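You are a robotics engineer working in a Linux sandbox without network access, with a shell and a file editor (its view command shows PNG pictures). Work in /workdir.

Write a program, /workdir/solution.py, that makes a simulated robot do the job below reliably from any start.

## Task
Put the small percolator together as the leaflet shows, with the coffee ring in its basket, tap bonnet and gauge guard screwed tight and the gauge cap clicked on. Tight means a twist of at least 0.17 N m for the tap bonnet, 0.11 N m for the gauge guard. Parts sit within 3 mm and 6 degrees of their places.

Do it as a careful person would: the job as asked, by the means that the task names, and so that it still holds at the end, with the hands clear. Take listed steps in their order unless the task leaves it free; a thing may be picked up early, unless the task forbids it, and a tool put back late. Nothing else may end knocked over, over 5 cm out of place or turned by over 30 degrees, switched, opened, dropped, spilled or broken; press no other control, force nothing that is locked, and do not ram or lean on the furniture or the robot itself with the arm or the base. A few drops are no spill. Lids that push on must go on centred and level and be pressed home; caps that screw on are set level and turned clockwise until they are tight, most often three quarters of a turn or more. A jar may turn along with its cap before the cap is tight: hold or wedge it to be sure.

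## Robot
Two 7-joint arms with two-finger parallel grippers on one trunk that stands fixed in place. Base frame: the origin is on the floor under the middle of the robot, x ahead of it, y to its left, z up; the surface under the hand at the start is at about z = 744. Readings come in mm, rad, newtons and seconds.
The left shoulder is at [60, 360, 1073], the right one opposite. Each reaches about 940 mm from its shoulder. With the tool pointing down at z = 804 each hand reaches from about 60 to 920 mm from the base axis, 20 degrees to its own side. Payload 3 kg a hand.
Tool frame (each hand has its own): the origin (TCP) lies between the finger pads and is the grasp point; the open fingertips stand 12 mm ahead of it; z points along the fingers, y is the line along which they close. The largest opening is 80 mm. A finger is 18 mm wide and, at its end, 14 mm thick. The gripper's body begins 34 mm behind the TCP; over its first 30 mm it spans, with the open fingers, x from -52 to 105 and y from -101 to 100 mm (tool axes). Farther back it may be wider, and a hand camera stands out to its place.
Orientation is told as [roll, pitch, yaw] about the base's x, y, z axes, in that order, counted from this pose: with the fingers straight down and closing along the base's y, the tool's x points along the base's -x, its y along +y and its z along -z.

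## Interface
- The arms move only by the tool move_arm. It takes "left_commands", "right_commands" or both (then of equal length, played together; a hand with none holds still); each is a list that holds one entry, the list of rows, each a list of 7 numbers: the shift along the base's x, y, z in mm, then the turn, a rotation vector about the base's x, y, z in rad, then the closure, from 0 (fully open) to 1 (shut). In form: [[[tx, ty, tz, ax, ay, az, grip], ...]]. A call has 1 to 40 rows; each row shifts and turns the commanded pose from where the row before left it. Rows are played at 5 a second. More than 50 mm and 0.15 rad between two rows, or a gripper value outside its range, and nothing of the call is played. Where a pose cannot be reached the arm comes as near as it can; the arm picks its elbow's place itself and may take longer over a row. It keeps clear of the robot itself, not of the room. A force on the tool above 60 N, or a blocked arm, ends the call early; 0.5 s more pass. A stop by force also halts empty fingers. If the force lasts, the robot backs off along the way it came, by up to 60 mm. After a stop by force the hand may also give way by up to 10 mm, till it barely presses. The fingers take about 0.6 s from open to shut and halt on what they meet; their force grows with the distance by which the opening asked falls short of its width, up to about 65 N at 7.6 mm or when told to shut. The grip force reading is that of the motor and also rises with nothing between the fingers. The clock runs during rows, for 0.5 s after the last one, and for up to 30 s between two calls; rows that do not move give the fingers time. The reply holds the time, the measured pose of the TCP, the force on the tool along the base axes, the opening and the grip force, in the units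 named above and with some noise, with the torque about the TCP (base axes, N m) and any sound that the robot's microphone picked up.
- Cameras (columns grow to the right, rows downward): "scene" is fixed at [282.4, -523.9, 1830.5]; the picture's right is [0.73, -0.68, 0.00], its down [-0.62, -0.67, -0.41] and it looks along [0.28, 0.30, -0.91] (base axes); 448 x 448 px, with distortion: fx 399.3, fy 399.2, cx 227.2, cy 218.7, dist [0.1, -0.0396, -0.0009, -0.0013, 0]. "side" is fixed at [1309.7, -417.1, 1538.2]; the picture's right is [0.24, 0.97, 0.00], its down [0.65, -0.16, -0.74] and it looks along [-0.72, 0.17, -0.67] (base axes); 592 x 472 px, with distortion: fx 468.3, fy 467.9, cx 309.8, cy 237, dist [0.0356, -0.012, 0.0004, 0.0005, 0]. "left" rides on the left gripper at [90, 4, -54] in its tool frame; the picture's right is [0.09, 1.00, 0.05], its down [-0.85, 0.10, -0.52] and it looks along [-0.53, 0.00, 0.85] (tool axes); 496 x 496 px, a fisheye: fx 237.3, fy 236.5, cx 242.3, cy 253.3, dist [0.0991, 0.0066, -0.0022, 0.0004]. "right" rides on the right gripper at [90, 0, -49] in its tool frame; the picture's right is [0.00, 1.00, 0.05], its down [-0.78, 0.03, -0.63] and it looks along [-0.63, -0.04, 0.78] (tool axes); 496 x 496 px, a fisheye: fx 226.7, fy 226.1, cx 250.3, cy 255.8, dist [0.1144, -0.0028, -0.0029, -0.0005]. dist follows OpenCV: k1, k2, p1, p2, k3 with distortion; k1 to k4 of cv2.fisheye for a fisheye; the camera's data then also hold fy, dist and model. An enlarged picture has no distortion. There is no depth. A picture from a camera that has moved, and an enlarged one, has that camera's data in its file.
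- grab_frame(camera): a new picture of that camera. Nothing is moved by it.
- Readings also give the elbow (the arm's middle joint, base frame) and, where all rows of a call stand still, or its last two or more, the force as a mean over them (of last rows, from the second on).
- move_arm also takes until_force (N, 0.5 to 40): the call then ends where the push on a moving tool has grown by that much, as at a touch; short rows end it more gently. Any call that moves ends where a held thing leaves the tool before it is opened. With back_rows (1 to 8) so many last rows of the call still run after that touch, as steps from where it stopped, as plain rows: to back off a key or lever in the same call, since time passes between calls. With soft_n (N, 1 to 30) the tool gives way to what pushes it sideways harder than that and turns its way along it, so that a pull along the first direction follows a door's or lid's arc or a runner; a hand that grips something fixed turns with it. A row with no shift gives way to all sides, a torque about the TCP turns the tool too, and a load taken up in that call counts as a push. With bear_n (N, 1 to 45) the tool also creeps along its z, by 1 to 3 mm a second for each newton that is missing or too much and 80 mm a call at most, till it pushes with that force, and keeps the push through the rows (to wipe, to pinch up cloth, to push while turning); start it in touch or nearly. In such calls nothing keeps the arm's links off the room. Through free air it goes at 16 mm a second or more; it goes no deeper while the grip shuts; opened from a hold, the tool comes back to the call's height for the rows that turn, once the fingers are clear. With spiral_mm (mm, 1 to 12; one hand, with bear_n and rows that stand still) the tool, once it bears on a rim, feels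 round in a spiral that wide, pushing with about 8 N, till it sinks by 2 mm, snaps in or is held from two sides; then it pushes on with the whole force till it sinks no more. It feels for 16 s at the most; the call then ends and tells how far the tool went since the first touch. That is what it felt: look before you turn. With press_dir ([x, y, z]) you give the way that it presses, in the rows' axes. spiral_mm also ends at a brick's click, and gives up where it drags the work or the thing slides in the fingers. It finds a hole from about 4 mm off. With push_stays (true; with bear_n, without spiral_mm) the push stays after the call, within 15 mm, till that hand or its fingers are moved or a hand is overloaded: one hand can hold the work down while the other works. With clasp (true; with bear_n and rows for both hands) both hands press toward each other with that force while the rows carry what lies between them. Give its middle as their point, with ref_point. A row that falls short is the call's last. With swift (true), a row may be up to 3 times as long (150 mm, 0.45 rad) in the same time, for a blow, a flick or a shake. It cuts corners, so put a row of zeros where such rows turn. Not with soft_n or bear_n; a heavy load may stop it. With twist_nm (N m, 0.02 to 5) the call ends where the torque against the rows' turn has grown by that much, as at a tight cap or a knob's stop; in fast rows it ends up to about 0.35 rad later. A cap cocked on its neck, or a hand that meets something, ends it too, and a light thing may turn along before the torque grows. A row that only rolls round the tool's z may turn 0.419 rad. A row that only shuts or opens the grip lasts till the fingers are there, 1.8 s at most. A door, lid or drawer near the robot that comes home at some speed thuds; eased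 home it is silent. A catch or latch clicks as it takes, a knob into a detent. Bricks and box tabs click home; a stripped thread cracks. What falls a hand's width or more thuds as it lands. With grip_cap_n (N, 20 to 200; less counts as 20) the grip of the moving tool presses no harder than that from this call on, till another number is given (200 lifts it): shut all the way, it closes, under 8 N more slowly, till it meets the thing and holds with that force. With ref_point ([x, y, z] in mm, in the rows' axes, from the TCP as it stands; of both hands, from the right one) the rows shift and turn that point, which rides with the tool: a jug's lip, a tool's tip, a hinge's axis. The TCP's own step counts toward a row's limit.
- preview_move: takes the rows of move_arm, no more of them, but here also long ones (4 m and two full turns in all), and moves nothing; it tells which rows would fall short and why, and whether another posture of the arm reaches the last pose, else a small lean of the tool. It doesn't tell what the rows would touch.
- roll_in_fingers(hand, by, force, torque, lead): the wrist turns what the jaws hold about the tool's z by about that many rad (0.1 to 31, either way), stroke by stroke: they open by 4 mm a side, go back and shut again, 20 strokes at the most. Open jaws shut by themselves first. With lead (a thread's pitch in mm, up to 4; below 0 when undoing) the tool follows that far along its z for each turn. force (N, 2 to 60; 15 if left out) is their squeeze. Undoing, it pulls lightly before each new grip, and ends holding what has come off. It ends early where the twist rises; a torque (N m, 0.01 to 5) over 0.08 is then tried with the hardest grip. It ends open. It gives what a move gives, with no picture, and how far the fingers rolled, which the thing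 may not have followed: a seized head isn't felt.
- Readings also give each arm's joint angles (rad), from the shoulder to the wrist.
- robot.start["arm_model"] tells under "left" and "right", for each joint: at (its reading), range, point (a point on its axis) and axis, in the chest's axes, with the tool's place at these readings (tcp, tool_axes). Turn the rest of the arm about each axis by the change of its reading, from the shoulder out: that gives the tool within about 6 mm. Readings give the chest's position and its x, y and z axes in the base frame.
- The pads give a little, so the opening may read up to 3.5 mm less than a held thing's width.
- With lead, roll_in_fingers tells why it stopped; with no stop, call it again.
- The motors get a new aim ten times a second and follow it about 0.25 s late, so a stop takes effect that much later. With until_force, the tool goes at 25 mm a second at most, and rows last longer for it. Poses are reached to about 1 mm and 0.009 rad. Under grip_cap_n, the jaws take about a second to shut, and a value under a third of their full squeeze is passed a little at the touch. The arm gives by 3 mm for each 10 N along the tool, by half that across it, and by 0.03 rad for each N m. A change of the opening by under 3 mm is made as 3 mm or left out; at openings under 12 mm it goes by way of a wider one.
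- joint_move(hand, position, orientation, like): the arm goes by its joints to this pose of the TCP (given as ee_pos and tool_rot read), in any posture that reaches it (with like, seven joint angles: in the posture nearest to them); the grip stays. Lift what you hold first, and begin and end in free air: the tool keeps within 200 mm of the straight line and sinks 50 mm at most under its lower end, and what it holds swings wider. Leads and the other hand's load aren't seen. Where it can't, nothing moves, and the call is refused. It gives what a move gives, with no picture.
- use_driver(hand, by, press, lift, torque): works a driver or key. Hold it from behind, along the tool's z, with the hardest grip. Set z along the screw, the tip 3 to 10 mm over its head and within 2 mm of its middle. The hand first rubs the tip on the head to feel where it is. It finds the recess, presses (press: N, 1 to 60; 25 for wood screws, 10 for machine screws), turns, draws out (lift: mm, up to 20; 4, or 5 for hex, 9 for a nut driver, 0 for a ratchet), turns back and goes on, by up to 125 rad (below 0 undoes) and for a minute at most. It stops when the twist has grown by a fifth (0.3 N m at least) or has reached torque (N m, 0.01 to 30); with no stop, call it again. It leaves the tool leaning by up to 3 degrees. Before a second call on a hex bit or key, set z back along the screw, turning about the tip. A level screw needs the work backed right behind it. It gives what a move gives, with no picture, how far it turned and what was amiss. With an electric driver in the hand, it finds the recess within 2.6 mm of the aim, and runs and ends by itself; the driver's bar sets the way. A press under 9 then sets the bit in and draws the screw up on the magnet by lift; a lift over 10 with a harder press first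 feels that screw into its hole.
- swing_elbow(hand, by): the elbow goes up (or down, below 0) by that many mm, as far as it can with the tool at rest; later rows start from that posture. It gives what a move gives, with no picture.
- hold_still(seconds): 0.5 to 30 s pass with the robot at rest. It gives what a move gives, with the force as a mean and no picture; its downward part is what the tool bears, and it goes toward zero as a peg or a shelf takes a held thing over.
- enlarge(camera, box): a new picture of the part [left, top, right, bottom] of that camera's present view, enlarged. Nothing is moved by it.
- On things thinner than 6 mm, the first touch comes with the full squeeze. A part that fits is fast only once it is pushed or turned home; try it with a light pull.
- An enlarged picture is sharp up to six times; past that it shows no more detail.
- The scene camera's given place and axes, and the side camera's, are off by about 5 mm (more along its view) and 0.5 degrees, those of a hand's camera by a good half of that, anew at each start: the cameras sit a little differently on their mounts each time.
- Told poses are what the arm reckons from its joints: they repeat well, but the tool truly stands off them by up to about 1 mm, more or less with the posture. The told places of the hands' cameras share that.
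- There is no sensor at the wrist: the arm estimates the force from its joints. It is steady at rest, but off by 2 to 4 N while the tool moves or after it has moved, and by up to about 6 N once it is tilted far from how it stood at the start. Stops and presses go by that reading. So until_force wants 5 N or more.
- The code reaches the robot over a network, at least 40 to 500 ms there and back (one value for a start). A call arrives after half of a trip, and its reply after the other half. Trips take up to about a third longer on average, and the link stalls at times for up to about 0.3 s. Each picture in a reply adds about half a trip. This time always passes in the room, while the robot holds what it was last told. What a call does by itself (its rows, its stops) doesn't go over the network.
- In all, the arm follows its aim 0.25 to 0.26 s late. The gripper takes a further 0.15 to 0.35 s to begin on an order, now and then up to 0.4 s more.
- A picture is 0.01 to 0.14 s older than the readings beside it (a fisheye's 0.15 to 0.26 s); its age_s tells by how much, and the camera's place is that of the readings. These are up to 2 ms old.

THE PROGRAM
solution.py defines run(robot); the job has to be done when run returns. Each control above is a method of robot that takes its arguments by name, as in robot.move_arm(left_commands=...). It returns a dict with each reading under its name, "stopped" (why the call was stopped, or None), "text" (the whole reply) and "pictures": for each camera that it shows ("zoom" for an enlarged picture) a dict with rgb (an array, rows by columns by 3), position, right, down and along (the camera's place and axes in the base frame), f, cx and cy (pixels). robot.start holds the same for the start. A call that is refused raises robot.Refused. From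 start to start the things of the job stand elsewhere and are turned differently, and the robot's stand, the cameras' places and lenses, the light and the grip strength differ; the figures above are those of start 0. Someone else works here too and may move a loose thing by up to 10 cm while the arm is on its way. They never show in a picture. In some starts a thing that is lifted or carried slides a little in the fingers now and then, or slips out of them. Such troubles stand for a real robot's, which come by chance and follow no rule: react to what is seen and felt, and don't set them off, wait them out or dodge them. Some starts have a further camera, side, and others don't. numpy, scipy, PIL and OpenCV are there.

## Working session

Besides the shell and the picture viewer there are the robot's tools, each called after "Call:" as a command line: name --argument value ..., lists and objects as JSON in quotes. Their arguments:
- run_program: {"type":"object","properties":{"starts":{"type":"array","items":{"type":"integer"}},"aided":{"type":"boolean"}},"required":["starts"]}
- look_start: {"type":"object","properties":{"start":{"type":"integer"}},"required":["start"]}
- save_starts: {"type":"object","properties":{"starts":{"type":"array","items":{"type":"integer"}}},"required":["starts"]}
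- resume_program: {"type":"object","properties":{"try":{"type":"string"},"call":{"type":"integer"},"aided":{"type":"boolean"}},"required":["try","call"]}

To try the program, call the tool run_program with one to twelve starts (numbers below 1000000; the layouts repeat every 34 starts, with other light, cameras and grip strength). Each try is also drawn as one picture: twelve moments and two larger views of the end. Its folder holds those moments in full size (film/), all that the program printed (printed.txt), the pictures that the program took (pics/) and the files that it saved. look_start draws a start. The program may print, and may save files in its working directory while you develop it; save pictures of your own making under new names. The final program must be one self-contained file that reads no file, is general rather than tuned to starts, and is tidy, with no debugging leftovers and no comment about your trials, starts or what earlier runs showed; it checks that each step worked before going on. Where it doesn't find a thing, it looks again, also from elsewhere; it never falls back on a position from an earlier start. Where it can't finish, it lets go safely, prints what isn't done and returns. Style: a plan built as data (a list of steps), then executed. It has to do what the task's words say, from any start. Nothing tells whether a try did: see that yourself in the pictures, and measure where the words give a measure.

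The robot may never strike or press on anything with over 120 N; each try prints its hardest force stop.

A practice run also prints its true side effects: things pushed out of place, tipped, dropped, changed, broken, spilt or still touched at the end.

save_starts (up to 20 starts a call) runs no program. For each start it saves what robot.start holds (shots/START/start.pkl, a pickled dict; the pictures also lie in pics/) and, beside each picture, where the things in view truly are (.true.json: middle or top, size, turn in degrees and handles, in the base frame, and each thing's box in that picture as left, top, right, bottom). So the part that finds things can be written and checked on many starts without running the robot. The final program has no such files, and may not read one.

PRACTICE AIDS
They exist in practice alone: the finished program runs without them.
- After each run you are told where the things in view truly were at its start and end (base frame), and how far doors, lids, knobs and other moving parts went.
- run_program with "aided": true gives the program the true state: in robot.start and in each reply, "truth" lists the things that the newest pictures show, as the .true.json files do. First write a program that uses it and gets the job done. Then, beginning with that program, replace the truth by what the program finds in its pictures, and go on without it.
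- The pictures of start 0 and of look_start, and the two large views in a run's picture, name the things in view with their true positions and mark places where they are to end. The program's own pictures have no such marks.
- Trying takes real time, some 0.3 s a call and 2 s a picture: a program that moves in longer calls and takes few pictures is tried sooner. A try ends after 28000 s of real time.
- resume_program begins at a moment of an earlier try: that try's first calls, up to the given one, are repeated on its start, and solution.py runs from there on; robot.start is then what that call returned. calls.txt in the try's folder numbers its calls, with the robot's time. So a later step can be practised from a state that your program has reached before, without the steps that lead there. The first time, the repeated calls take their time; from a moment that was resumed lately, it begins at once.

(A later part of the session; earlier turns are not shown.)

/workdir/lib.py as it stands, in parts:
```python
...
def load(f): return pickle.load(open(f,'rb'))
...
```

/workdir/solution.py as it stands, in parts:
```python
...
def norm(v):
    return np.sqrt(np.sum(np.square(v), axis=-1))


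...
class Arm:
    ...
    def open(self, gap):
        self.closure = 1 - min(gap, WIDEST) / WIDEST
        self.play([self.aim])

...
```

Call:
run_program --starts '[3013,3014,3015,3016,3017]'

```text
start 3013: the program ran to its end; ended at 951 s after 606 calls; force stops 0; side effects: none; picture: runs/087_start3013/film.png
truly, at the start (base frame, mm): pump stem middle [853.0, 22.0, 811.0], turned 145.0 degrees; stem spring middle [823.0, 128.0, 744.0], turned -63.0 degrees; coffee basket middle [888.0, 190.0, 760.0], turned 87.0 degrees; coffee filter ring middle [461.0, -232.0, 745.0], turned 180.0 degrees; spreader plate middle [720.0, 147.0, 744.0], turned 120.0 degrees; percolator lid middle [495.0, -403.0, 759.0], turned -58.0 degrees; tap seat cup middle [791.0, 386.0, 751.0], turned 65.0 degrees; tap spring middle [692.0, 299.0, 739.0], turned -106.0 degrees; sight tube middle [553.0, -262.0, 799.0], turned 135.0 degrees; tap bonnet middle [739.0, 306.0, 764.0], turned 30.0 degrees; gauge guard middle [617.0, -323.0, 798.0], turned -141.0 degrees; gauge cap middle [363.0, -314.0, 748.0], turned 35.0 degrees; small percolator middle [666.0, -118.0, 844.0], turned -129.0 degrees; lid tray middle [477.0, -341.0, 744.0], turned -128.0 degrees
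truly, at the end (base frame, mm): pump stem middle [684.0, -134.0, 869.0], turned 146.0 degrees; stem spring middle [684.0, -133.0, 873.0], turned -101.0 degrees; coffee basket middle [684.0, -134.0, 905.0], turned 73.0 degrees; coffee filter ring middle [683.0, -133.0, 893.0], turned 123.0 degrees; spreader plate middle [683.0, -133.0, 932.0], turned 121.0 degrees; percolator lid middle [682.0, -134.0, 973.0], turned -57.0 degrees; tap seat cup middle [579.0, -55.0, 825.0], turned 20.0 degrees; tap spring middle [580.0, -55.0, 829.0], turned -104.0 degrees; sight tube middle [567.0, -158.0, 885.0], turned 134.0 degrees; tap bonnet middle [580.0, -54.0, 849.0], turned 16.0 degrees; gauge guard middle [567.0, -159.0, 877.0], turned -174.0 degrees; gauge cap middle [567.0, -159.0, 943.0], turned 31.0 degrees

start 3014: the program ran to its end; ended at 1130 s after 644 calls; force stops 0; side effects: none; picture: runs/087_start3014/film.png
truly, at the start (base frame, mm): pump stem middle [781.0, 60.0, 821.0], turned -171.0 degrees; stem spring middle [805.0, 129.0, 754.0], turned 28.0 degrees; coffee basket middle [741.0, 214.0, 770.0], turned 80.0 degrees; coffee filter ring middle [598.0, -367.0, 755.0], turned 43.0 degrees; spreader plate middle [633.0, 105.0, 754.0], turned -127.0 degrees; percolator lid middle [717.0, -459.0, 769.0], turned -63.0 degrees; tap seat cup middle [589.0, 268.0, 765.0], turned 50.0 degrees; tap spring middle [716.0, 308.0, 749.0], turned 135.0 degrees; sight tube middle [686.0, -344.0, 809.0], turned 18.0 degrees; tap bonnet middle [579.0, 224.0, 774.0], turned 154.0 degrees; gauge guard middle [770.0, -328.0, 808.0], turned -53.0 degrees; gauge cap middle [573.0, -504.0, 758.0], turned 13.0 degrees; basket tray middle [689.0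, 144.0, 748.0], turned -89.0 degrees; small percolator middle [788.0, -128.0, 854.0], turned -107.0 degrees; lid tray middle [670.0, -427.0, 754.0], turned -91.0 degrees
truly, at the end (base frame, mm): pump stem middle [808.0, -137.0, 879.0], turned -168.0 degrees; stem spring middle [808.0, -137.0, 883.0], turned 34.0 degrees; coffee basket middle [808.0, -137.0, 915.0], turned 85.0 degrees; coffee filter ring middle [809.0, -138.0, 903.0], turned 48.0 degrees; spreader plate middle [807.0, -137.0, 942.0], turned -123.0 degrees; percolator lid middle [807.0, -139.0, 983.0], turned -59.0 degrees; tap seat cup middle [681.0, -109.0, 835.0], turned 56.0 degrees; sight tube middle [713.0, -209.0, 895.0], turned 18.0 degrees; tap bonnet middle [681.0, -109.0, 859.0], turned 141.0 degrees; gauge guard middle [713.0, -209.0, 887.0], turned -54.0 degrees; gauge cap middle [713.0, -209.0, 953.0], turned 14.0 degrees

start 3015: the program ran to its end; ended at 1235 s after 663 calls; force stops 0; side effects: none; picture: runs/087_start3015/film.png
truly, at the start (base frame, mm): pump stem middle [740.0, -135.0, 825.0], turned 157.0 degrees; stem spring middle [587.0, 108.0, 758.0], turned 169.0 degrees; coffee basket middle [733.0, -1.0, 775.0], turned -95.0 degrees; coffee filter ring middle [494.0, -482.0, 759.0], turned 161.0 degrees; spreader plate middle [607.0, -81.0, 758.0], turned 40.0 degrees; percolator lid middle [594.0, -607.0, 774.0], turned 42.0 degrees; tap seat cup middle [621.0, 19.0, 769.0], turned 76.0 degrees; tap spring middle [741.0, 122.0, 753.0], turned -45.0 degrees; sight tube middle [610.0, -474.0, 814.0], turned -150.0 degrees; tap bonnet middle [579.0, 43.0, 766.0], turned 54.0 degrees; gauge guard middle [679.0, -489.0, 813.0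], turned -38.0 degrees; gauge cap middle [432.0, -584.0, 762.0], turned 73.0 degrees; small percolator middle [643.0, -302.0, 859.0], turned -103.0 degrees; lid tray middle [559.0, -565.0, 758.0], turned -103.0 degrees; basket tray middle [667.0, -35.0, 752.0], turned -100.0 degrees
truly, at the end (base frame, mm): pump stem middle [669.0, -311.0, 883.0], turned 156.0 degrees; stem spring middle [669.0, -312.0, 887.0], turned 157.0 degrees; coffee basket middle [669.0, -311.0, 920.0], turned -95.0 degrees; coffee filter ring middle [669.0, -312.0, 907.0], turned 71.0 degrees; spreader plate middle [670.0, -311.0, 946.0], turned 39.0 degrees; percolator lid middle [667.0, -311.0, 987.0], turned 42.0 degrees; tap seat cup middle [542.0, -280.0, 839.0], turned 76.0 degrees; sight tube middle [571.0, -382.0, 900.0], turned 180.0 degrees; tap bonnet middle [542.0, -280.0, 863.0], turned 119.0 degrees; gauge guard middle [572.0, -381.0, 891.0], turned -68.0 degrees; gauge cap middle [572.0, -381.0, 958.0], turned 88.0 degrees; lid tray middle [559.0, -566.0, 758.0], turned -103.0 degrees

start 3016: the program ran to its end; ended at 1117 s after 652 calls; force stops 0; side effects: none; picture: runs/087_start3016/film.png
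truly, at the start (base frame, mm): pump stem middle [693.0, 259.0, 828.0], turned -13.0 degrees; stem spring middle [629.0, 221.0, 761.0], turned -78.0 degrees; coffee basket middle [621.0, 376.0, 777.0], turned 115.0 degrees; coffee filter ring middle [615.0, -205.0, 762.0], turned -53.0 degrees; spreader plate middle [540.0, 238.0, 761.0], turned 36.0 degrees; percolator lid middle [745.0, -280.0, 776.0], turned 52.0 degrees; tap seat cup middle [426.0, 441.0, 768.0], turned 118.0 degrees; tap spring middle [636.0, 266.0, 760.0], turned -76.0 degrees; sight tube middle [710.0, -152.0, 816.0], turned -24.0 degrees; tap bonnet middle [471.0, 337.0, 769.0], turned 100.0 degrees; gauge guard middle [776.0, -129.0, 815.0], turned -143.0 degrees; gauge cap middle [610.0, -304.0, 765.0], turned -170.0 degrees; small percolator middle [722.0, 57.0, 861.0], turned -103.0 degrees; lid tray middle [713.0, -256.0, 761.0], turned -72.0 degrees; basket tray middle [581.0, 312.0, 755.0], turned -72.0 degrees
truly, at the end (base frame, mm): pump stem middle [745.0, 43.0, 885.0], turned -18.0 degrees; stem spring middle [745.0, 43.0, 889.0], turned -79.0 degrees; coffee basket middle [745.0, 44.0, 922.0], turned 118.0 degrees; coffee filter ring middle [746.0, 43.0, 909.0], turned -46.0 degrees; spreader plate middle [745.0, 43.0, 948.0], turned -17.0 degrees; percolator lid middle [744.0, 44.0, 989.0], turned 46.0 degrees; tap seat cup middle [622.0, 84.0, 842.0], turned -129.0 degrees; tap spring middle [622.0, 83.0, 846.0], turned -103.0 degrees; sight tube middle [643.0, -19.0, 902.0], turned -25.0 degrees; tap bonnet middle [622.0, 84.0, 866.0], turned 146.0 degrees; gauge guard middle [643.0, -19.0, 893.0], turned -164.0 degrees; gauge cap middle [643.0, -19.0, 960.0], turned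 -170.0 degrees

start 3017: the program ran to its end; ended at 1073 s after 663 calls; force stops 0; side effects: none; picture: runs/087_start3017/film.png
truly, at the start (base frame, mm): pump stem middle [796.0, -68.0, 813.0], turned -118.0 degrees; stem spring middle [869.0, -115.0, 742.0], turned 65.0 degrees; coffee basket middle [792.0, 82.0, 763.0], turned -81.0 degrees; coffee filter ring middle [614.0, -483.0, 747.0], turned 47.0 degrees; spreader plate middle [659.0, 13.0, 746.0], turned -71.0 degrees; percolator lid middle [715.0, -626.0, 762.0], turned 39.0 degrees; tap seat cup middle [706.0, 146.0, 757.0], turned -104.0 degrees; tap spring middle [680.0, 164.0, 745.0], turned -22.0 degrees; sight tube middle [700.0, -501.0, 802.0], turned -66.0 degrees; tap bonnet middle [651.0, 117.0, 766.0], turned 148.0 degrees; gauge guard middle [779.0, -487.0, 801.0], turned 165.0 degrees; gauge cap middle [545.0, -611.0, 750.0], turned -15.0 degrees; basket tray middle [730.0, 37.0, 740.0], turned -104.0 degrees; small percolator middle [753.0, -291.0, 847.0], turned -37.0 degrees
truly, at the end (base frame, mm): pump stem middle [769.0, -271.0, 871.0], turned -118.0 degrees; coffee basket middle [769.0, -271.0, 908.0], turned 8.0 degrees; coffee filter ring middle [769.0, -272.0, 895.0], turned -16.0 degrees; spreader plate middle [768.0, -271.0, 934.0], turned -75.0 degrees; percolator lid middle [770.0, -270.0, 975.0], turned 44.0 degrees; tap seat cup middle [692.0, -375.0, 827.0], turned -98.0 degrees; tap spring middle [692.0, -375.0, 831.0], turned -5.0 degrees; sight tube middle [796.0, -386.0, 888.0], turned -67.0 degrees; tap bonnet middle [691.0, -375.0, 851.0], turned 174.0 degrees; gauge guard middle [796.0, -387.0, 879.0], turned -117.0 degrees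; gauge cap middle [796.0, -387.0, 945.0], turned -47.0 degrees
```

```bash
cd /workdir && cmp solution.py final_v3.py && echo same && ls -d runs/08[6-9]* && for d in runs/087*; do echo "$d: $(cat $d/printed.txt | wc -c) bytes printed"; done
```

```text
same
runs/086_start3009
runs/087_start3013
runs/087_start3014
runs/087_start3015
runs/087_start3016
runs/087_start3017
runs/087_start3013: 0 bytes printed
runs/087_start3014: 0 bytes printed
runs/087_start3015: 0 bytes printed
runs/087_start3016: 0 bytes printed
runs/087_start3017: 0 bytes printed
```

View /workdir/runs/087_start3015/film.png

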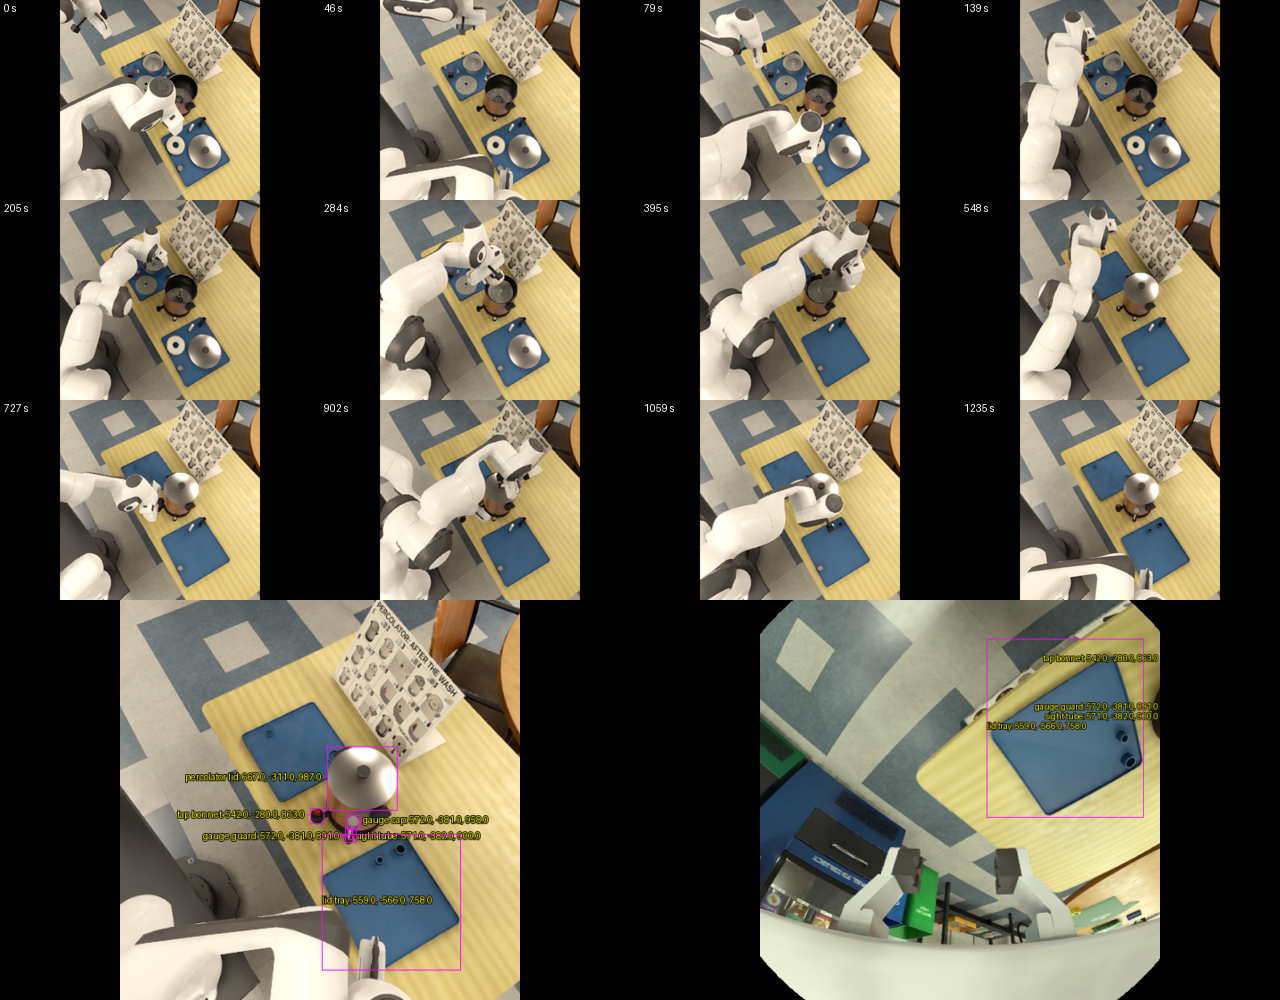

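Call:
run_program --starts '[3018,3019,3020,3021,3022]'

```text
start 3018: the program ran to its end; ended at 1085 s after 581 calls; force stops 0; side effects: none; picture: runs/088_start3018/film.png
truly, at the start (base frame, mm): pump stem middle [812.0, -19.0, 821.0], turned 158.0 degrees; stem spring middle [736.0, -50.0, 754.0], turned -162.0 degrees; coffee basket middle [769.0, 106.0, 770.0], turned 137.0 degrees; coffee filter ring middle [508.0, -477.0, 755.0], turned -104.0 degrees; spreader plate middle [658.0, -2.0, 754.0], turned -172.0 degrees; percolator lid middle [652.0, -586.0, 769.0], turned 111.0 degrees; tap seat cup middle [661.0, 157.0, 765.0], turned -169.0 degrees; tap spring middle [611.0, 224.0, 749.0], turned 35.0 degrees; sight tube middle [633.0, -441.0, 809.0], turned -166.0 degrees; tap bonnet middle [632.0, 117.0, 774.0], turned -32.0 degrees; gauge guard middle [680.0, -442.0, 808.0], turned 161.0 degrees; gauge cap middle [482.0, -625.0, 758.0], turned -16.0 degrees; small percolator middle [667.0, -241.0, 854.0], turned -131.0 degrees; basket tray middle [717.0, 60.0, 748.0], turned -87.0 degrees
truly, at the end (base frame, mm): pump stem middle [686.0, -258.0, 879.0], turned 161.0 degrees; stem spring middle [685.0, -258.0, 882.0], turned -158.0 degrees; coffee basket middle [686.0, -258.0, 915.0], turned 125.0 degrees; coffee filter ring middle [686.0, -258.0, 902.0], turned -57.0 degrees; spreader plate middle [687.0, -258.0, 941.0], turned -170.0 degrees; percolator lid middle [684.0, -259.0, 982.0], turned 114.0 degrees; tap seat cup middle [583.0, -178.0, 835.0], turned 177.0 degrees; tap spring middle [583.0, -178.0, 839.0], turned 98.0 degrees; sight tube middle [569.0, -282.0, 895.0], turned -166.0 degrees;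 tap bonnet middle [583.0, -178.0, 859.0], turned -30.0 degrees; gauge guard middle [569.0, -282.0, 886.0], turned 133.0 degrees; gauge cap middle [569.0, -282.0, 953.0], turned -16.0 degrees; lid tray middle [594.0, -553.0, 754.0], turned -83.0 degrees

start 3019: the program ran to its end; ended at 1126 s after 667 calls; force stops 0; side effects: none; picture: runs/088_start3019/film.png
truly, at the start (base frame, mm): pump stem middle [791.0, -124.0, 816.0], turned 77.0 degrees; stem spring middle [734.0, -123.0, 749.0], turned -73.0 degrees; coffee basket middle [783.0, 23.0, 765.0], turned -119.0 degrees; coffee filter ring middle [586.0, -509.0, 750.0], turned -162.0 degrees; spreader plate middle [664.0, -62.0, 749.0], turned -128.0 degrees; percolator lid middle [651.0, -654.0, 764.0], turned -3.0 degrees; tap seat cup middle [628.0, 105.0, 760.0], turned 5.0 degrees; tap spring middle [692.0, 22.0, 748.0], turned -28.0 degrees; sight tube middle [677.0, -540.0, 804.0], turned 86.0 degrees; tap bonnet middle [651.0, 71.0, 769.0], turned -15.0 degrees; gauge guard middle [763.0, -558.0, 803.0], turned -108.0 degrees; gauge cap middle [506.0, -581.0, 753.0], turned -45.0 degrees; small percolator middle [749.0, -297.0, 849.0], turned -147.0 degrees; lid tray middle [627.0, -597.0, 749.0], turned -119.0 degrees
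truly, at the end (base frame, mm): pump stem middle [762.0, -317.0, 874.0], turned 74.0 degrees; stem spring middle [761.0, -317.0, 878.0], turned -76.0 degrees; coffee basket middle [762.0, -317.0, 910.0], turned -122.0 degrees; coffee filter ring middle [761.0, -318.0, 898.0], turned 148.0 degrees; spreader plate middle [762.0, -316.0, 937.0], turned -131.0 degrees; percolator lid middle [762.0, -317.0, 978.0], turned -6.0 degrees; tap seat cup middle [697.0, -206.0, 830.0], turned -27.0 degrees; tap spring middle [697.0, -206.0, 834.0], turned -169.0 degrees; sight tube middle [645.0, -295.0, 891.0], turned 87.0 degrees; tap bonnet middle [697.0, -205.0, 854.0], turned -94.0 degrees; gauge guard middle [645.0, -296.0, 882.0], turned -114.0 degrees; gauge cap middle [645.0, -296.0, 948.0], turned -45.0 degrees

start 3020: the program ran to its end; ended at 1125 s after 635 calls; force stops 0; side effects: none; picture: runs/088_start3020/film.png
truly, at the start (base frame, mm): pump stem middle [619.0, 128.0, 814.0], turned 40.0 degrees; stem spring middle [574.0, 154.0, 747.0], turned 178.0 degrees; coffee basket middle [572.0, 271.0, 764.0], turned 34.0 degrees; coffee filter ring middle [565.0, -329.0, 748.0], turned -119.0 degrees; spreader plate middle [462.0, 164.0, 747.0], turned -52.0 degrees; percolator lid middle [681.0, -459.0, 763.0], turned 64.0 degrees; tap seat cup middle [448.0, 286.0, 758.0], turned -147.0 degrees; tap spring middle [572.0, 370.0, 742.0], turned -171.0 degrees; sight tube middle [681.0, -301.0, 803.0], turned 167.0 degrees; tap bonnet middle [405.0, 268.0, 767.0], turned 149.0 degrees; gauge guard middle [737.0, -323.0, 802.0], turned 52.0 degrees; gauge cap middle [512.0, -448.0, 751.0], turned -128.0 degrees; small percolator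 middle [631.0, -81.0, 848.0], turned -127.0 degrees; basket tray middle [525.0, 208.0, 741.0], turned -87.0 degrees; percolator leaflet middle [852.0, 200.0, 868.0], turned -82.0 degrees; lid tray middle [629.0, -413.0, 747.0], turned -95.0 degrees
truly, at the end (base frame, mm): pump stem middle [650.0, -95.0, 872.0], turned 40.0 degrees; stem spring middle [651.0, -95.0, 876.0], turned 164.0 degrees; coffee basket middle [650.0, -95.0, 908.0], turned 37.0 degrees; coffee filter ring middle [650.0, -97.0, 896.0], turned -137.0 degrees; spreader plate middle [650.0, -95.0, 935.0], turned -52.0 degrees; percolator lid middle [650.0, -97.0, 976.0], turned 64.0 degrees; tap seat cup middle [546.0, -18.0, 828.0], turned -46.0 degrees; tap spring middle [546.0, -18.0, 832.0], turned -114.0 degrees; sight tube middle [534.0, -124.0, 889.0], turned 167.0 degrees; tap bonnet middle [546.0, -18.0, 852.0], turned -90.0 degrees; gauge guard middle [534.0, -123.0, 880.0], turned 50.0 degrees; gauge cap middle [534.0, -123.0, 946.0], turned -128.0 degrees

start 3021: the program ran to its end; ended at 1036 s after 643 calls; force stops 0; side effects: none; picture: runs/088_start3021/film.png
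truly, at the start (base frame, mm): pump stem middle [800.0, -126.0, 823.0], turned 124.0 degrees; stem spring middle [715.0, -186.0, 756.0], turned 3.0 degrees; coffee basket middle [785.0, -4.0, 772.0], turned 70.0 degrees; coffee filter ring middle [473.0, -596.0, 757.0], turned -122.0 degrees; spreader plate middle [633.0, -85.0, 756.0], turned -111.0 degrees; percolator lid middle [599.0, -680.0, 771.0], turned 119.0 degrees; tap seat cup middle [671.0, 48.0, 767.0], turned -138.0 degrees; tap spring middle [602.0, 0.0, 755.0], turned 131.0 degrees; sight tube middle [560.0, -561.0, 811.0], turned -34.0 degrees; tap bonnet middle [628.0, 59.0, 764.0], turned -54.0 degrees; gauge guard middle [670.0, -553.0, 810.0], turned -95.0 degrees; gauge cap middle [420.0, -764.0, 760.0], turned 63.0 degrees; small percolator middle [637.0, -356.0, 856.0], turned -111.0 degrees; basket tray middle [703.0, -59.0, 750.0], turned -100.0 degrees
truly, at the end (base frame, mm): pump stem middle [658.0, -364.0, 881.0], turned 120.0 degrees; stem spring middle [659.0, -364.0, 885.0], turned -19.0 degrees; coffee basket middle [659.0, -364.0, 917.0], turned 71.0 degrees; coffee filter ring middle [657.0, -364.0, 905.0], turned -123.0 degrees; spreader plate middle [659.0, -364.0, 944.0], turned -113.0 degrees; percolator lid middle [658.0, -363.0, 984.0], turned 117.0 degrees; tap seat cup middle [539.0, -312.0, 837.0], turned -156.0 degrees; tap spring middle [539.0, -311.0, 841.0], turned 126.0 degrees; sight tube middle [551.0, -416.0, 897.0], turned -34.0 degrees; tap bonnet middle [539.0, -311.0, 861.0], turned 103.0 degrees; gauge guard middle [552.0, -416.0, 888.0], turned -128.0 degrees; gauge cap middle [552.0, -416.0, 955.0], turned 76.0 degrees; lid tray middle [544.0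, -661.0, 756.0], turned -92.0 degrees

start 3022: the program ran to its end; ended at 955 s after 616 calls; force stops 0; side effects: none; picture: runs/088_start3022/film.png
truly, at the start (base frame, mm): pump stem middle [790.0, -76.0, 816.0], turned 97.0 degrees; stem spring middle [732.0, -78.0, 749.0], turned -129.0 degrees; coffee basket middle [749.0, 73.0, 766.0], turned -86.0 degrees; coffee filter ring middle [548.0, -441.0, 750.0], turned 171.0 degrees; spreader plate middle [639.0, -76.0, 749.0], turned -6.0 degrees; percolator lid middle [622.0, -586.0, 765.0], turned 70.0 degrees; tap seat cup middle [726.0, 225.0, 756.0], turned 12.0 degrees; tap spring middle [746.0, -48.0, 748.0], turned 174.0 degrees; sight tube middle [667.0, -453.0, 805.0], turned 50.0 degrees; tap bonnet middle [582.0, 38.0, 769.0], turned -84.0 degrees; gauge guard middle [734.0, -474.0, 804.0], turned 25.0 degrees; gauge cap middle [472.0, -575.0, 753.0], turned -48.0 degrees; small percolator middle [710.0, -280.0, 850.0], turned -98.0 degrees; lid tray middle [608.0, -538.0, 749.0], turned -108.0 degrees; basket tray middle [692.0, -1.0, 743.0], turned -84.0 degrees
truly, at the end (base frame, mm): pump stem middle [735.0, -284.0, 874.0], turned 87.0 degrees; stem spring middle [735.0, -284.0, 878.0], turned -137.0 degrees; coffee basket middle [736.0, -285.0, 911.0], turned -90.0 degrees; coffee filter ring middle [736.0, -284.0, 898.0], turned -173.0 degrees; spreader plate middle [736.0, -285.0, 937.0], turned -13.0 degrees; percolator lid middle [734.0, -283.0, 978.0], turned 61.0 degrees; tap seat cup middle [610.0, -246.0, 830.0], turned 10.0 degrees; tap spring middle [611.0, -246.0, 834.0], turned -150.0 degrees; sight tube middle [635.0, -347.0, 891.0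], turned 50.0 degrees; tap bonnet middle [611.0, -246.0, 854.0], turned -123.0 degrees; gauge guard middle [635.0, -348.0, 882.0], turned 7.0 degrees; gauge cap middle [635.0, -348.0, 949.0], turned -34.0 degrees
```

```bash
cd /workdir && ls runs/088_start3018 && head -5 runs/088_start3018/calls.txt && sed -n 300,306p runs/088_start3018/calls.txt && for d in runs/087* runs/088*; do echo "$d $(wc -c < $d/printed.txt)"; done; cat runs/08[78]*/calls.txt | sed -E 's/[-0-9.]+/N/g' | cut -c1-160 | sort | uniq -c | sort -rn | head -20; cat t63.py
```

```text
calls.txt
film
film.png
pics
printed.txt
solution.py
1 0.2 s enlarge
2 0.7 s enlarge
3 2.2 s move_arm
4 2.6 s enlarge
5 3.0 s enlarge
300 506.6 s move_arm
301 507.1 s enlarge
302 512.5 s move_arm
303 513.1 s enlarge
304 515.3 s move_arm
305 517.3 s move_arm
306 517.8 s enlarge
runs/087_start3013 0
runs/087_start3014 0
runs/087_start3015 0
runs/087_start3016 0
runs/087_start3017 0
runs/088_start3018 0
runs/088_start3019 0
runs/088_start3020 0
runs/088_start3021 0
runs/088_start3022 0
   3422 N N s move_arm
   2158 N N s enlarge
    639 N N s grab_frame
    149 N N s swing_elbow
      2 N N s joint_move
import glob,json,sys,os
d='runs/'+sys.argv[1]; lo,hi=int(sys.argv[2]),int(sys.argv[3])
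calls=[l.split() for l in open(d+'/calls.txt')]
pc=[c for c in calls if c[3] in('enlarge','grab_frame')]
pics=[p for p in sorted(glob.glob(d+'/pics/*.json')) if not os.path.basename(p).startswith('000')]
print(len(pc),len(pics))
for c,p in zip(pc,pics):
    if lo<=int(c[0])<=hi:
        j=json.load(open(p)); print(c[0],c[1],os.path.basename(p)[:-5],[round(x) for x in j['position']],round(j['f']),end=' | ')
```

```bash
cd /workdir && grep -n "def pick\|def take\|def fit\|def recover\|def grasp\|def examine" solution.py; awk '/def fit\(self, name/,/^    def stray/' solution.py | head -60; ls runs/088_start3018/pics | head; cat runs/088_start3018/pics/$(ls runs/088_start3018/pics | grep json | sed -n 100p)
```

```text
1092:    def fit(self, name, guess, views, reach, spin=False):
1230:    def takes(self, hand, part, pose, relief, rolls=(0.0,)):
1326:    def fits(self, hand, stance):
1747:    def examine(self, hand, name, pose, reach=4):
1911:    def take(self, move):
1969:    def fit_pot(self, part, views, reaches, pinned=False):
2158:    def recover(self):
2180:    def fit(self, name):
    def fit(self, name, guess, views, reach, spin=False):
        """Fits a thing that rests on the table or a tray."""
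        shape = SHAPES[name]
        if guess.lean > 0.3:
            doubt, turns = (reach, reach, 1.5, 0.08, 0.08, 0.15), 1
        else:
            tip, swing = 0.04 * (guess.lean > 0.06), 0.3 if shape.spins > 1 else reach / 150 * (len(shape.pieces) > 1)
            doubt, turns = (reach, reach, 0.8 * (name not in TRAYS), tip, tip, swing), shape.spins if spin else 1
        return best_of(Fitting(shape, guess @ upright(AXIS, 2 * pi * k / turns), views, doubt, self.things(name)).solve(reach)
                       for k in range(turns))

    def refine(self, name, views, reach, least=SEEN):
        """Notes a better pose for a known thing if these views show it; tells whether they do."""
        fit = self.fit(name, self.poses[name], views, reach, spin=True)
        if fit.match > least:
            self.note(name, fit.pose)
        return fit.match > least

    def level(self, views, near):
        """Fits the pot near one of these poses, and by the empty pot the table's height; tells if its turn is sure."""
        empty = not self.seated
        body = best_of(Fitting(POT_BODY, pose, views, (8, 8, 8 * empty, 0, 0, 0)).solve(10) for pose in near)
        turns = [upright(AXIS, yaw) for yaw in span(0, 2 * pi, 0.04)]
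        turned = max((Fitting(POT_FITTINGS, guess, views, (2, 2, 2 * empty, 0, 0, 0.04)).solve(4)
                      for guess in scan(POT_FITTINGS, body.pose.p[None], turns, views, 2, 6)),
                     key=lambda fit: (fit.match - 0.12) * fit.count)
        fit = Fitting(SHAPES[POT], turned.pose, views, (3, 3, 3 * empty, 0, 0, 0.02)).solve(3)
        if fit.match > 0.15:
            self.table = fit.pose.p[2]
            self.note(POT, fit.pose)
            for name in {*TRAYS, "leaflet"} & set(self.poses):
                self.poses[name] = self.poses[name].shifted((self.table - self.poses[name].p[2]) * UP)
        return turned.match > FAINT and turned.count > 300

    def sketch(self, views):
        """Roughly finds the pot, the trays at its sides and the leaflet behind; tells whether all are known."""
        self.level(views, scan(POT_BODY, self.ground(vec(650, -100), 520, 8), [ORIGIN], views, 7, 3))
        for name, beside, way in ((TRAYS[0], POT, (-50, 300)), (TRAYS[1], POT, (-80, -300)), ("leaflet", TRAYS[0], (260, 0))):
            if beside in self.poses:
                guesses = self.guesses(name, views, self.poses[beside].p[:2] + way, 280, STANDING, 4)
                fit = best_of((self.fit(name, guess, views, 13) for guess in guesses), 1)
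                if fit.likeness(1) > 0.22:
                    self.note(name, fit.pose)
        return {POT, *TRAYS, "leaflet"} <= set(self.poses)

    def turn_trays(self):
        """A tray's outline is the same four ways round; the part in its first holder tells which it is."""
        for tray, part in zip(TRAYS, ("pump stem", "gauge guard")):
            holder = SHAPES[tray].pieces[-2].at.p
            self.poses[tray] = min((self.poses[tray] @ upright(AXIS, k * pi / 2) for k in range(4)),
                                   key=lambda pose: norm(pose.out(holder) - self.poses[part].p))

    def guesses(self, name, views, middle, radius, rests, count):
        """Where in this circle the thing may be, by these views."""
        shape = SHAPES[name]
        step = 0.75 * np.sqrt(shape.size)
        places = self.ground(middle, radius, step)
        if shape.size > 100:
            places[:, 2] = self.table
        poses = []
000_left.json
000_left.png
000_right.json
000_right.png
000_scene.json
000_scene.png
000_side.json
000_side.png
001_zoom.json
001_zoom.png
{"position": [579.9, -40.5, 875.4], "right": [-0.5504, 0.834, 0.0376], "down": [0.6874, 0.4271, 0.5873], "along": [0.4739, 0.3491, -0.8084], "f": 1064.1, "cx": -774.6, "cy": -86.8, "age_s": 0.181}
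```

```bash
cd /workdir && sed -n 1905,1965p solution.py && sed -n 2155,2215p solution.py && cat > t68.py <<'E'
import glob,json,sys,os,numpy as np
for d in sorted(glob.glob(sys.argv[1])):
    calls=[l.split() for l in open(d+'/calls.txt')]
    pc=[c for c in calls if c[3] in('enlarge','grab_frame')]
    pics=[p for p in sorted(glob.glob(d+'/pics/*.json')) if not os.path.basename(p).startswith('000')]
    out=[];last=None
    for c,p in zip(pc,pics):
        j=json.load(open(p)); P=np.array(j['position'])
        if P[2]>1400: continue
        if last is None or np.linalg.norm((P-last)[:2])>90:
            out.append([round(float(c[1])),P.round().astype(int).tolist(),0])
        out[-1][2]+=1; last=P
    print(d,len(out)); print('  ',' '.join(f"{t}:{p[0]},{p[1]}x{n}" for t,p,n in out))
E
python3 t68.py "runs/08[78]*"
```

```text
            hand.go(upright(middle, yaw) @ within)
            hand.shut(GRIP)
            gaps.append(hand.gap)
            hand.open(part.width + RELEASE + 2)
        hand.go(upright(middle, np.angle(-np.exp(1j * part.flats * yaws) @ gaps) / part.flats) @ within)

    def take(self, move):
        """Goes down and grips the part; tells where it was seen just before."""
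        hand, part, scene, pose = move.hand, move.part, self.scene, self.scene.poses[move.part.name]
        above = move.take.shifted((hand.aim.p[2] - move.take.p[2] - 8) * UP).pose
        hand.play(line(hand.aim, above, 5) + line(above, move.take.pose, 5), until_force=TOUCH)
        if hand.pose.p[2] > move.take.p[2] + 5:
            raise Trouble(f"the hand met something over the {part.name}")
        things, views = scene.things(part.name), [hand.first_view, hand.zoom(scene.cloud(part.name))]
        fit = Fitting(part.shape, pose, views, (1.5, 1.5, 1.5) + (0.03 * fallen(pose),) * 3, things).solve(2.5)
        if scene.fit(part.name, fit.pose, views[1:], 1).match < FAINT:
            scene.forget(part.name)
            raise Trouble(f"the {part.name} was not where the hand came down")
        grasp = pose.into(move.take.pose.out(PAD * UP))[2] * UP
        miss = (move.take.p - hand.pose.p + fit.pose.out(grasp) - pose.out(grasp)) * (1, 1, 0)
        if norm(miss) > 1.5:
            hand.shift(miss, 2, until_force=TOUCH)
        if part.flats:
            self.square_up(hand, part, fit.pose.p)
        hand.shut(GRIP)
        hand.part, hand.held = part, pinched(part, hand.pose, fit.pose)
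        scene.forget(part.name)
        try:
            hand.feel() if scene.at_seat(part, pose) else hand.refit(things, 0.5)
        except Trouble:
            self.let_go(hand)
            raise
        return fit.pose

    def let_go(self, hand):
        """Opens the fingers and draws them up clear of the part; if it clings to one, they go back and open wider."""
        scene, part, pose, low = self.scene, hand.part, hand.pose @ hand.held, hand.pose
        hand.part = None
        scene.note(part.name, pose)
        clear = max(scene.cloud(part.name)[:, 2].max() + 32, low.p[2] + 25)
        for play in (RELEASE, 22, 38):
            if play > RELEASE:
                hand.go(low, 3, until_force=TOUCH)
            hand.open(part.width + play)
            hand.shift((clear - hand.aim.p[2]) * UP, 12)
            if not hand.trails(part, pose, scene.things(part.name)):
                return

    def set_down(self, hand, planned=None):
        """Sets the held part on a free spot, as near as may be to the planned stance."""
        part, scene = hand.part, self.scene
        spots = scene.free_spots(part)
        for height in (45, 30):
            stances = self.planner.rests(hand, part, hand.held, scene.relief(), spots)
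            if not stances:
                raise Trouble(f"there is no free spot for the {part.name}")
            planned = min(stances, key=lambda stance: stance.cost + (planned is not None and stance.distance(planned)))
            self.travel(hand, planned.shifted(height * UP))
            with suppress(Trouble):
                hand.refit(scene.things(), 1.5)
        hand.play(line(hand.aim, planned.shifted(5 * UP).pose, 5)
            scene.forget(part.name)
        return False

    def recover(self):
        """Gets both hands empty and up into free air."""
        for hand in self.hands:
            if part := hand.part:
                self.scene.last[part.name] = hand.pose.p
                hand.play([hand.aim] * 3)
                if hand.gap < EMPTY:
                    hand.part = None
                elif self.scene.depth(part, hand.pose @ hand.held) < part.inside:
                    self.let_go(hand)
            if hand.aim.p[2] < self.scene.table + HIGH - 40:
                hand.shift(40 * UP, 10)
            if hand.part:
                self.set_down(hand)

    def back_off(self):
        """Leaves the stances in which something went wrong, and shuns them from now on."""
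        self.planner.failed += [hand.stance for hand in self.hands]
        with suppress(Trouble):
            self.recover()
        self.unwind()

    def fit(self, name):
        """Takes a part to its seat, trying anew till it is seen to sit there."""
        part, scene, reason, tries = PARTS[name], self.scene, "it did not sit right", 0
        self.planner.failed.clear()
        for hand in self.hands:
            hand.clicked = False
        for _ in range(10):
            try:
                self.recover() if any(hand.part for hand in self.hands) else None
                move = self.approach(part)
                hand, wedged = move.hand, scene.wedged(part)
                seen = self.take(move)
                if wedged:
                    hand.clicked |= part.click and hand.tug()
                    self.seat(hand, seen)
                else:
                    hand.follow([hand.stance.shifted(height * UP) for height in (4, 10, 18, 30)])
                    if not move.direct:
                        self.set_down(hand, move.put)
                        continue
                    self.insert(hand)
                tries += 1
                if self.inspect(hand, part, part.rest) and (
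                        any(hand.clicked for hand in self.hands) if part.click
                        else not part.push or tries > 2 or scene.depth(part) < part.home + 1.8):
                    return scene.seated.append(name)
            except DeadEnd:
                raise
            except Trouble as trouble:
                reason = trouble
                self.back_off()
                if isinstance(trouble, PotGone):
                    self.find_pot([], SHOVE)
        raise DeadEnd(reason)

    def stray(self, hand, part):
runs/087_start3013 61
   0:368,241x2 1:469,-161x2 1:368,241x1 1:469,-161x1 9:368,241x1 9:469,-161x1 18:702,180x14 31:477,-342x9 43:915,22x5 60:750,-134x8 82:742,79x8 98:596,-111x8 116:789,215x5 130:657,-40x8 164:497,-292x7 196:659,-144x9 220:634,194x6 235:604,-87x8 260:402,-405x6 274:691,-136x3 277:595,-137x5 311:693,356x5 332:497,-3x7 384:584,-54x1 392:600,350x7 416:495,-3x7 433:637,330x5 450:493,-3x9 475:566,48x1 478:481,-54x1 494:566,48x1 497:480,-54x1 504:566,49x1 507:481,-53x1 530:565,49x1 534:480,-53x1 549:564,49x1 553:479,-54x1 560:563,48x1 563:478,-54x1 578:563,49x1 581:478,-54x1 589:563,48x2 592:479,-54x12 660:554,-390x4 672:477,-181x19 710:476,-107x1 713:501,-237x1 739:477,-107x1 742:501,-238x1 763:477,-108x1 766:502,-238x1 793:477,-108x1 796:501,-238x1 816:477,-108x1 819:501,-238x1 836:473,-115x17 874:490,-329x4 885:502,-226x7 907:279,-314x6 921:482,-161x7
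runs/087_start3014 66
   0:551,230x2 1:469,-241x2 2:551,230x1 3:469,-241x1 11:551,230x1 11:469,-241x1 20:694,143x10 32:673,-430x9 50:681,81x5 63:714,-114x8 108:714,151x6 140:486,-29x9 183:730,-190x8 215:664,256x6 234:500,-59x3 257:494,-151x5 272:720,-116x8 296:626,-428x5 329:800,-160x9 347:548,54x7 365:718,-113x8 384:628,-415x5 399:712,-186x3 402:727,-92x5 446:490,293x14 470:591,-74x7 522:690,-98x1 532:715,409x8 550:594,-74x7 569:498,190x6 584:601,-49x7 602:598,-141x2 612:630,-15x2 616:597,-144x1 626:628,-16x1 630:598,-143x1 648:627,-17x2 652:597,-146x1 660:625,-20x2 664:596,-149x1 682:624,-21x2 686:595,-149x1 710:622,-22x1 714:594,-150x1 721:621,-22x2 725:594,-152x1 732:620,-24x2 736:594,-154x1 744:618,-26x2 748:594,-156x1 758:617,-27x13 838:708,-395x4 851:652,-273x9 877:611,-204x1 880:699,-310x1 888:612,-204x1 892:699,-310x1 909:611,-204x1 913:699,-311x1 942:611,-204x1 946:699,-311x1 975:612,-205x1 979:699,-312x22 1058:621,-215x7 1082:481,-509x7 1098:621,-214x7
runs/087_start3015 57
   0:427,109x2 1:378,-381x2 2:427,110x1 3:378,-381x1 11:427,110x1 11:378,-381x1 19:663,-35x28 53:556,-563x19 69:386,-393x13 80:459,82x12 99:721,-50x4 113:650,-224x8 139:557,15x12 172:640,-399x8 194:646,-19x7 213:655,-307x8 238:516,-548x8 284:633,-306x11 339:520,-99x7 358:658,-307x8 380:510,-578x5 396:679,-306x3 400:587,-280x5 448:531,63x8 467:449,-233x7 536:541,-278x1 549:684,37x7 571:442,-272x7 604:639,116x5 632:517,-251x7 655:449,-317x2 667:481,-197x1 671:449,-317x1 697:482,-197x1 701:449,-317x1 728:482,-197x1 733:449,-317x1 760:482,-197x2 765:447,-315x1 791:481,-196x1 796:447,-315x1 815:471,-203x2 857:442,-299x11 938:649,-573x4 953:504,-435x9 980:472,-365x2 984:550,-477x1 1013:474,-368x1 1017:551,-478x1 1044:473,-369x1 1048:551,-478x1 1076:473,-370x1 1080:550,-478x14 1144:536,-540x4 1157:472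,-402x7 1182:349,-555x5 1198:482,-375x7
runs/087_start3016 61
   0:403,489x2 1:474,-27x2 3:403,489x1 3:474,-27x1 11:403,489x1 11:474,-27x1 22:578,311x29 54:705,-255x7 62:339,312x3 73:598,282x4 90:651,73x8 109:562,284x5 126:685,114x8 145:532,398x8 162:660,71x8 193:665,-243x5 226:748,22x9 255:451,260x6 272:707,134x8 298:664,-328x6 313:670,1x8 364:500,516x5 382:518,103x8 442:533,291x5 458:530,131x7 493:476,321x5 522:526,131x12 556:525,33x2 566:558,166x2 570:524,32x1 578:556,166x1 582:523,31x1 598:556,165x2 602:522,30x1 627:553,165x2 631:521,31x1 647:551,165x2 651:518,32x1 658:549,165x1 662:517,32x1 670:549,166x1 673:517,31x1 690:549,165x2 693:516,30x14 782:754,-215x4 795:602,-99x9 819:550,-24x1 823:622,-112x1 849:551,-24x1 852:622,-112x1 877:551,-23x1 881:622,-112x1 905:550,-23x2 909:621,-112x1 936:550,-22x2 939:620,-112x1 948:549,-22x23 1033:649,-219x4 1045:583,-85x7 1068:524,-330x6 1083:558,-48x7
runs/087_start3017 60
   0:548,212x2 2:357,-283x2 2:548,212x1 2:357,-283x1 10:548,212x1 10:357,-283x1 18:730,39x10 28:674,-566x19 38:497,-405x2 52:723,-113x6 65:695,-314x8 98:873,-144x5 129:599,-275x13 166:680,-295x8 188:844,113x12 216:732,-293x8 239:628,-546x9 277:742,-279x9 293:587,-32x5 308:731,-244x8 326:628,-628x5 341:720,-183x3 344:684,-271x5 378:637,74x5 393:622,-446x8 454:655,259x7 485:690,57x3 508:632,-87x5 527:622,-446x7 545:566,65x6 564:643,-462x9 590:593,-392x1 593:668,-471x1 616:594,-393x1 619:667,-471x1 642:594,-392x1 645:668,-471x1 667:594,-392x1 670:667,-470x1 690:594,-392x1 693:666,-470x1 715:593,-392x1 718:665,-470x1 727:592,-392x23 791:697,-510x4 803:794,-471x9 827:747,-471x1 830:873,-440x1 858:748,-469x2 862:874,-439x1 888:748,-470x1 891:875,-440x2 918:748,-469x2 921:874,-440x1 929:749,-471x1 932:875,-440x18 990:625,-460x5 1001:722,-345x7 1022:461,-590x6 1037:734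,-328x7
runs/088_start3018 60
   0:429,107x2 3:382,-251x2 5:429,107x1 6:382,-251x1 13:429,107x1 14:382,-251x1 22:613,59x16 44:596,-555x9 65:728,-62x5 82:605,-301x8 104:731,-118x6 125:683,-329x8 149:827,116x8 169:674,-262x8 201:553,-425x6 239:722,-243x9 257:580,-40x8 277:676,-262x8 299:564,-581x5 316:698,-255x3 320:601,-254x5 365:570,206x5 382:513,-105x7 437:589,-172x1 446:633,322x8 467:516,-106x7 486:542,164x6 504:501,-126x9 537:567,-73x1 541:486,-178x1 549:567,-74x2 554:486,-180x1 563:565,-75x2 568:484,-182x1 576:562,-76x1 580:485,-183x1 607:562,-76x1 611:483,-183x1 639:561,-76x2 644:482,-185x1 652:558,-77x1 656:481,-185x1 674:558,-77x1 678:482,-185x14 777:632,-514x4 791:492,-321x9 820:486,-228x1 824:508,-360x1 852:486,-229x1 857:508,-360x1 886:486,-228x1 890:508,-360x1 908:486,-229x1 912:508,-360x1 922:486,-229x1 926:508,-360x14 986:568,-499x4 1000:504,-340x7 1027:404,-618x6 1045:490,-278x7
runs/088_start3019 57
   0:326,34x2 2:414,-354x2 3:326,34x1 4:414,-354x1 11:326,34x1 11:414,-354x1 22:724,-22x31 60:626,-599x19 80:512,97x3 95:712,-174x6 110:685,-370x8 130:758,-194x9 151:788,-391x8 172:697,-30x6 188:744,-337x8 212:598,-573x5 247:741,-333x9 265:574,-90x8 283:748,-329x8 305:560,-682x7 322:685,-253x3 326:673,-348x5 371:542,148x8 390:640,-131x24 511:561,12x6 528:613,-137x9 558:660,-106x1 562:590,-177x1 584:660,-107x1 588:590,-177x1 610:660,-106x1 614:590,-176x1 628:660,-106x1 631:591,-176x1 639:660,-106x1 642:590,-177x1 665:660,-105x1 668:590,-176x1 692:660,-105x1 695:590,-175x1 722:660,-105x23 800:662,-561x4 815:544,-300x9 842:573,-218x1 846:556,-352x1 871:574,-218x1 875:556,-352x1 902:574,-218x1 906:556,-352x1 932:574,-218x1 935:557,-353x1 960:574,-219x1 964:556,-353x22 1033:583,-545x4 1046:551,-302x7 1072:413,-562x7 1089:552,-277x7
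runs/088_start3020 51
   0:511,343x2 1:569,-164x2 2:511,343x1 3:569,-164x1 10:511,343x1 10:569,-164x1 18:522,208x12 35:628,-415x9 45:532,174x4 61:568,-52x8 81:529,223x9 101:629,-19x10 127:491,314x8 144:631,-8x8 175:586,-397x5 207:633,-119x20 382:380,206x6 398:633,-6x8 426:590,-459x5 441:659,-97x3 445:563,-98x5 492:536,340x7 508:472,53x8 564:569,474x9 582:474,53x8 602:506,297x7 619:475,54x9 647:519,83x1 651:443,-31x1 675:519,82x1 678:442,-32x1 703:519,82x1 706:441,-31x1 731:517,83x1 735:440,-30x1 759:516,83x1 763:440,-30x14 846:650,-348x4 859:446,-148x9 884:446,-73x1 888:477,-207x1 918:448,-73x1 922:476,-207x1 949:447,-73x1 953:476,-207x1 979:446,-73x1 983:476,-207x16 1044:594,-327x4 1056:446,-148x7 1078:421,-448x6 1093:443,-125x7
runs/088_start3021 56
   0:390,60x2 2:304,-371x2 3:390,59x1 4:304,-371x1 11:390,59x1 11:304,-371x1 20:704,-59x28 50:546,-659x7 59:535,110x19 88:718,-151x5 102:579,-391x8 134:707,-230x6 150:633,-401x10 174:695,-34x14 218:654,-366x8 240:397,-600x5 272:649,-341x9 286:551,-112x9 303:654,-374x8 322:511,-661x5 337:669,-370x3 340:576,-345x5 379:581,101x5 394:484,-223x7 458:540,-319x1 471:504,-29x7 493:442,-348x7 521:688,-16x5 548:536,-286x7 568:447,-358x2 578:488,-231x1 582:446,-358x1 606:487,-231x1 609:445,-358x1 633:486,-230x1 636:445,-356x1 660:485,-229x2 664:444,-355x1 680:486,-228x1 683:443,-354x1 690:485,-228x1 694:443,-354x20 773:628,-632x4 786:477,-465x9 809:456,-395x1 812:522,-512x1 839:456,-395x1 843:522,-512x1 867:456,-395x1 871:522,-512x1 896:455,-394x2 900:521,-511x15 952:474,-588x4 963:468,-443x7 987:332,-746x6 1004:462,-422x7
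runs/088_start3022 50
   0:505,166x2 1:500,-344x2 2:505,166x1 3:500,-345x1 10:505,166x1 10:500,-345x1 18:691,-1x22 37:609,-538x12 56:708,-96x4 70:656,-303x8 85:695,-136x7 101:700,-341x8 120:667,30x5 135:720,-290x8 159:605,-411x6 189:772,-290x9 205:564,-116x8 222:727,-286x8 239:539,-560x5 254:720,-332x3 256:657,-260x5 292:629,253x5 312:513,-237x7 381:607,-264x1 388:680,26x5 404:508,-261x12 427:494,-8x5 443:509,-261x9 470:546,-185x1 474:523,-320x1 499:547,-185x1 503:524,-320x1 528:547,-184x1 532:523,-318x1 557:547,-183x1 561:524,-319x28 669:687,-545x4 682:578,-408x9 705:544,-339x1 709:619,-447x1 737:544,-340x1 740:618,-446x1 765:543,-339x2 768:617,-445x1 795:542,-338x1 798:614,-445x22 875:621,-524x4 887:589,-421x7 909:391,-549x5 924:550,-344x7
```

```bash
cd /workdir && cat > t69.py <<'E'
import glob,json,sys,os,numpy as np,cv2
rows=[]
for run,lo,hi in [('088_start3021',173,217),('087_start3017',187,215),('087_start3015',138,171),('087_start3017',97,165),('087_start3014',107,182),('087_start3014',445,469)]:
    d='runs/'+run
    calls=[l.split() for l in open(d+'/calls.txt')]
    pc=[c for c in calls if c[3] in('enlarge','grab_frame')]
    pics=[p for p in sorted(glob.glob(d+'/pics/*.json')) if not os.path.basename(p).startswith('000')]
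    ims=[]
    for c,p in zip(pc,pics):
        if lo<=float(c[1])<=hi:
            f=[x for x in glob.glob(p[:-5]+'.*') if not x.endswith('json')]
            im=cv2.resize(cv2.imread(f[0]),(160,160),interpolation=cv2.INTER_AREA)
            cv2.putText(im,run[-4:]+' '+c[1],(2,12),0,0.42,(0,255,255),1)
            ims.append(im)
    ims=ims[:20]
    while len(ims)%10: ims.append(np.zeros((160,160,3),np.uint8))
    rows+=[np.hstack(ims[i:i+10]) for i in range(0,len(ims),10)]
cv2.imwrite('m_final_a.png',np.vstack(rows[:6])); cv2.imwrite('m_final_b.png',np.vstack(rows[6:]))
E
python3 t69.py; python3 - <<'E'
import numpy as np
# start middle, turn; end stem xy, end bonnet xy
D={3013:((666,-118),-129,(684,-134),(580,-54)),3014:((788,-128),-107,(808,-137),(681,-109)),3015:((643,-302),-103,(669,-311),(542,-280)),3016:((722,57),-103,(745,43),(622,84)),3017:((753,-291),-37,(769,-271),(691,-375)),
3018:((667,-241),-131,(686,-258),(583,-178)),3019:((749,-297),-147,(762,-317),(697,-205)),3020:((631,-81),-127,(650,-95),(546,-18)),3021:((637,-356),-111,(658,-364),(539,-311)),3022:((710,-280),-98,(735,-284),(611,-246))}
for k,(m,t,s,b) in D.items():
    a=np.radians(t); R=np.array([[np.cos(a),np.sin(a)],[-np.sin(a),np.cos(a)]])
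    v=np.subtract(b,s); print(k,(R@np.subtract(s,m)).round(0),round((np.degrees(np.arctan2(v[1],v[0]))+90-t+180)%360-180))
E
```

```text
3013 [ 1. 24.] 1
3014 [ 3. 22.] 5
3015 [ 3. 27.] -1
3016 [ 8. 26.] -5
3017 [ 1. 26.] 0
3018 [ 0. 25.] 3
3019 [-0. 24.] -3
3020 [-0. 24.] 0
3021 [-0. 22.] -3
3022 [ 0. 25.] -9
```

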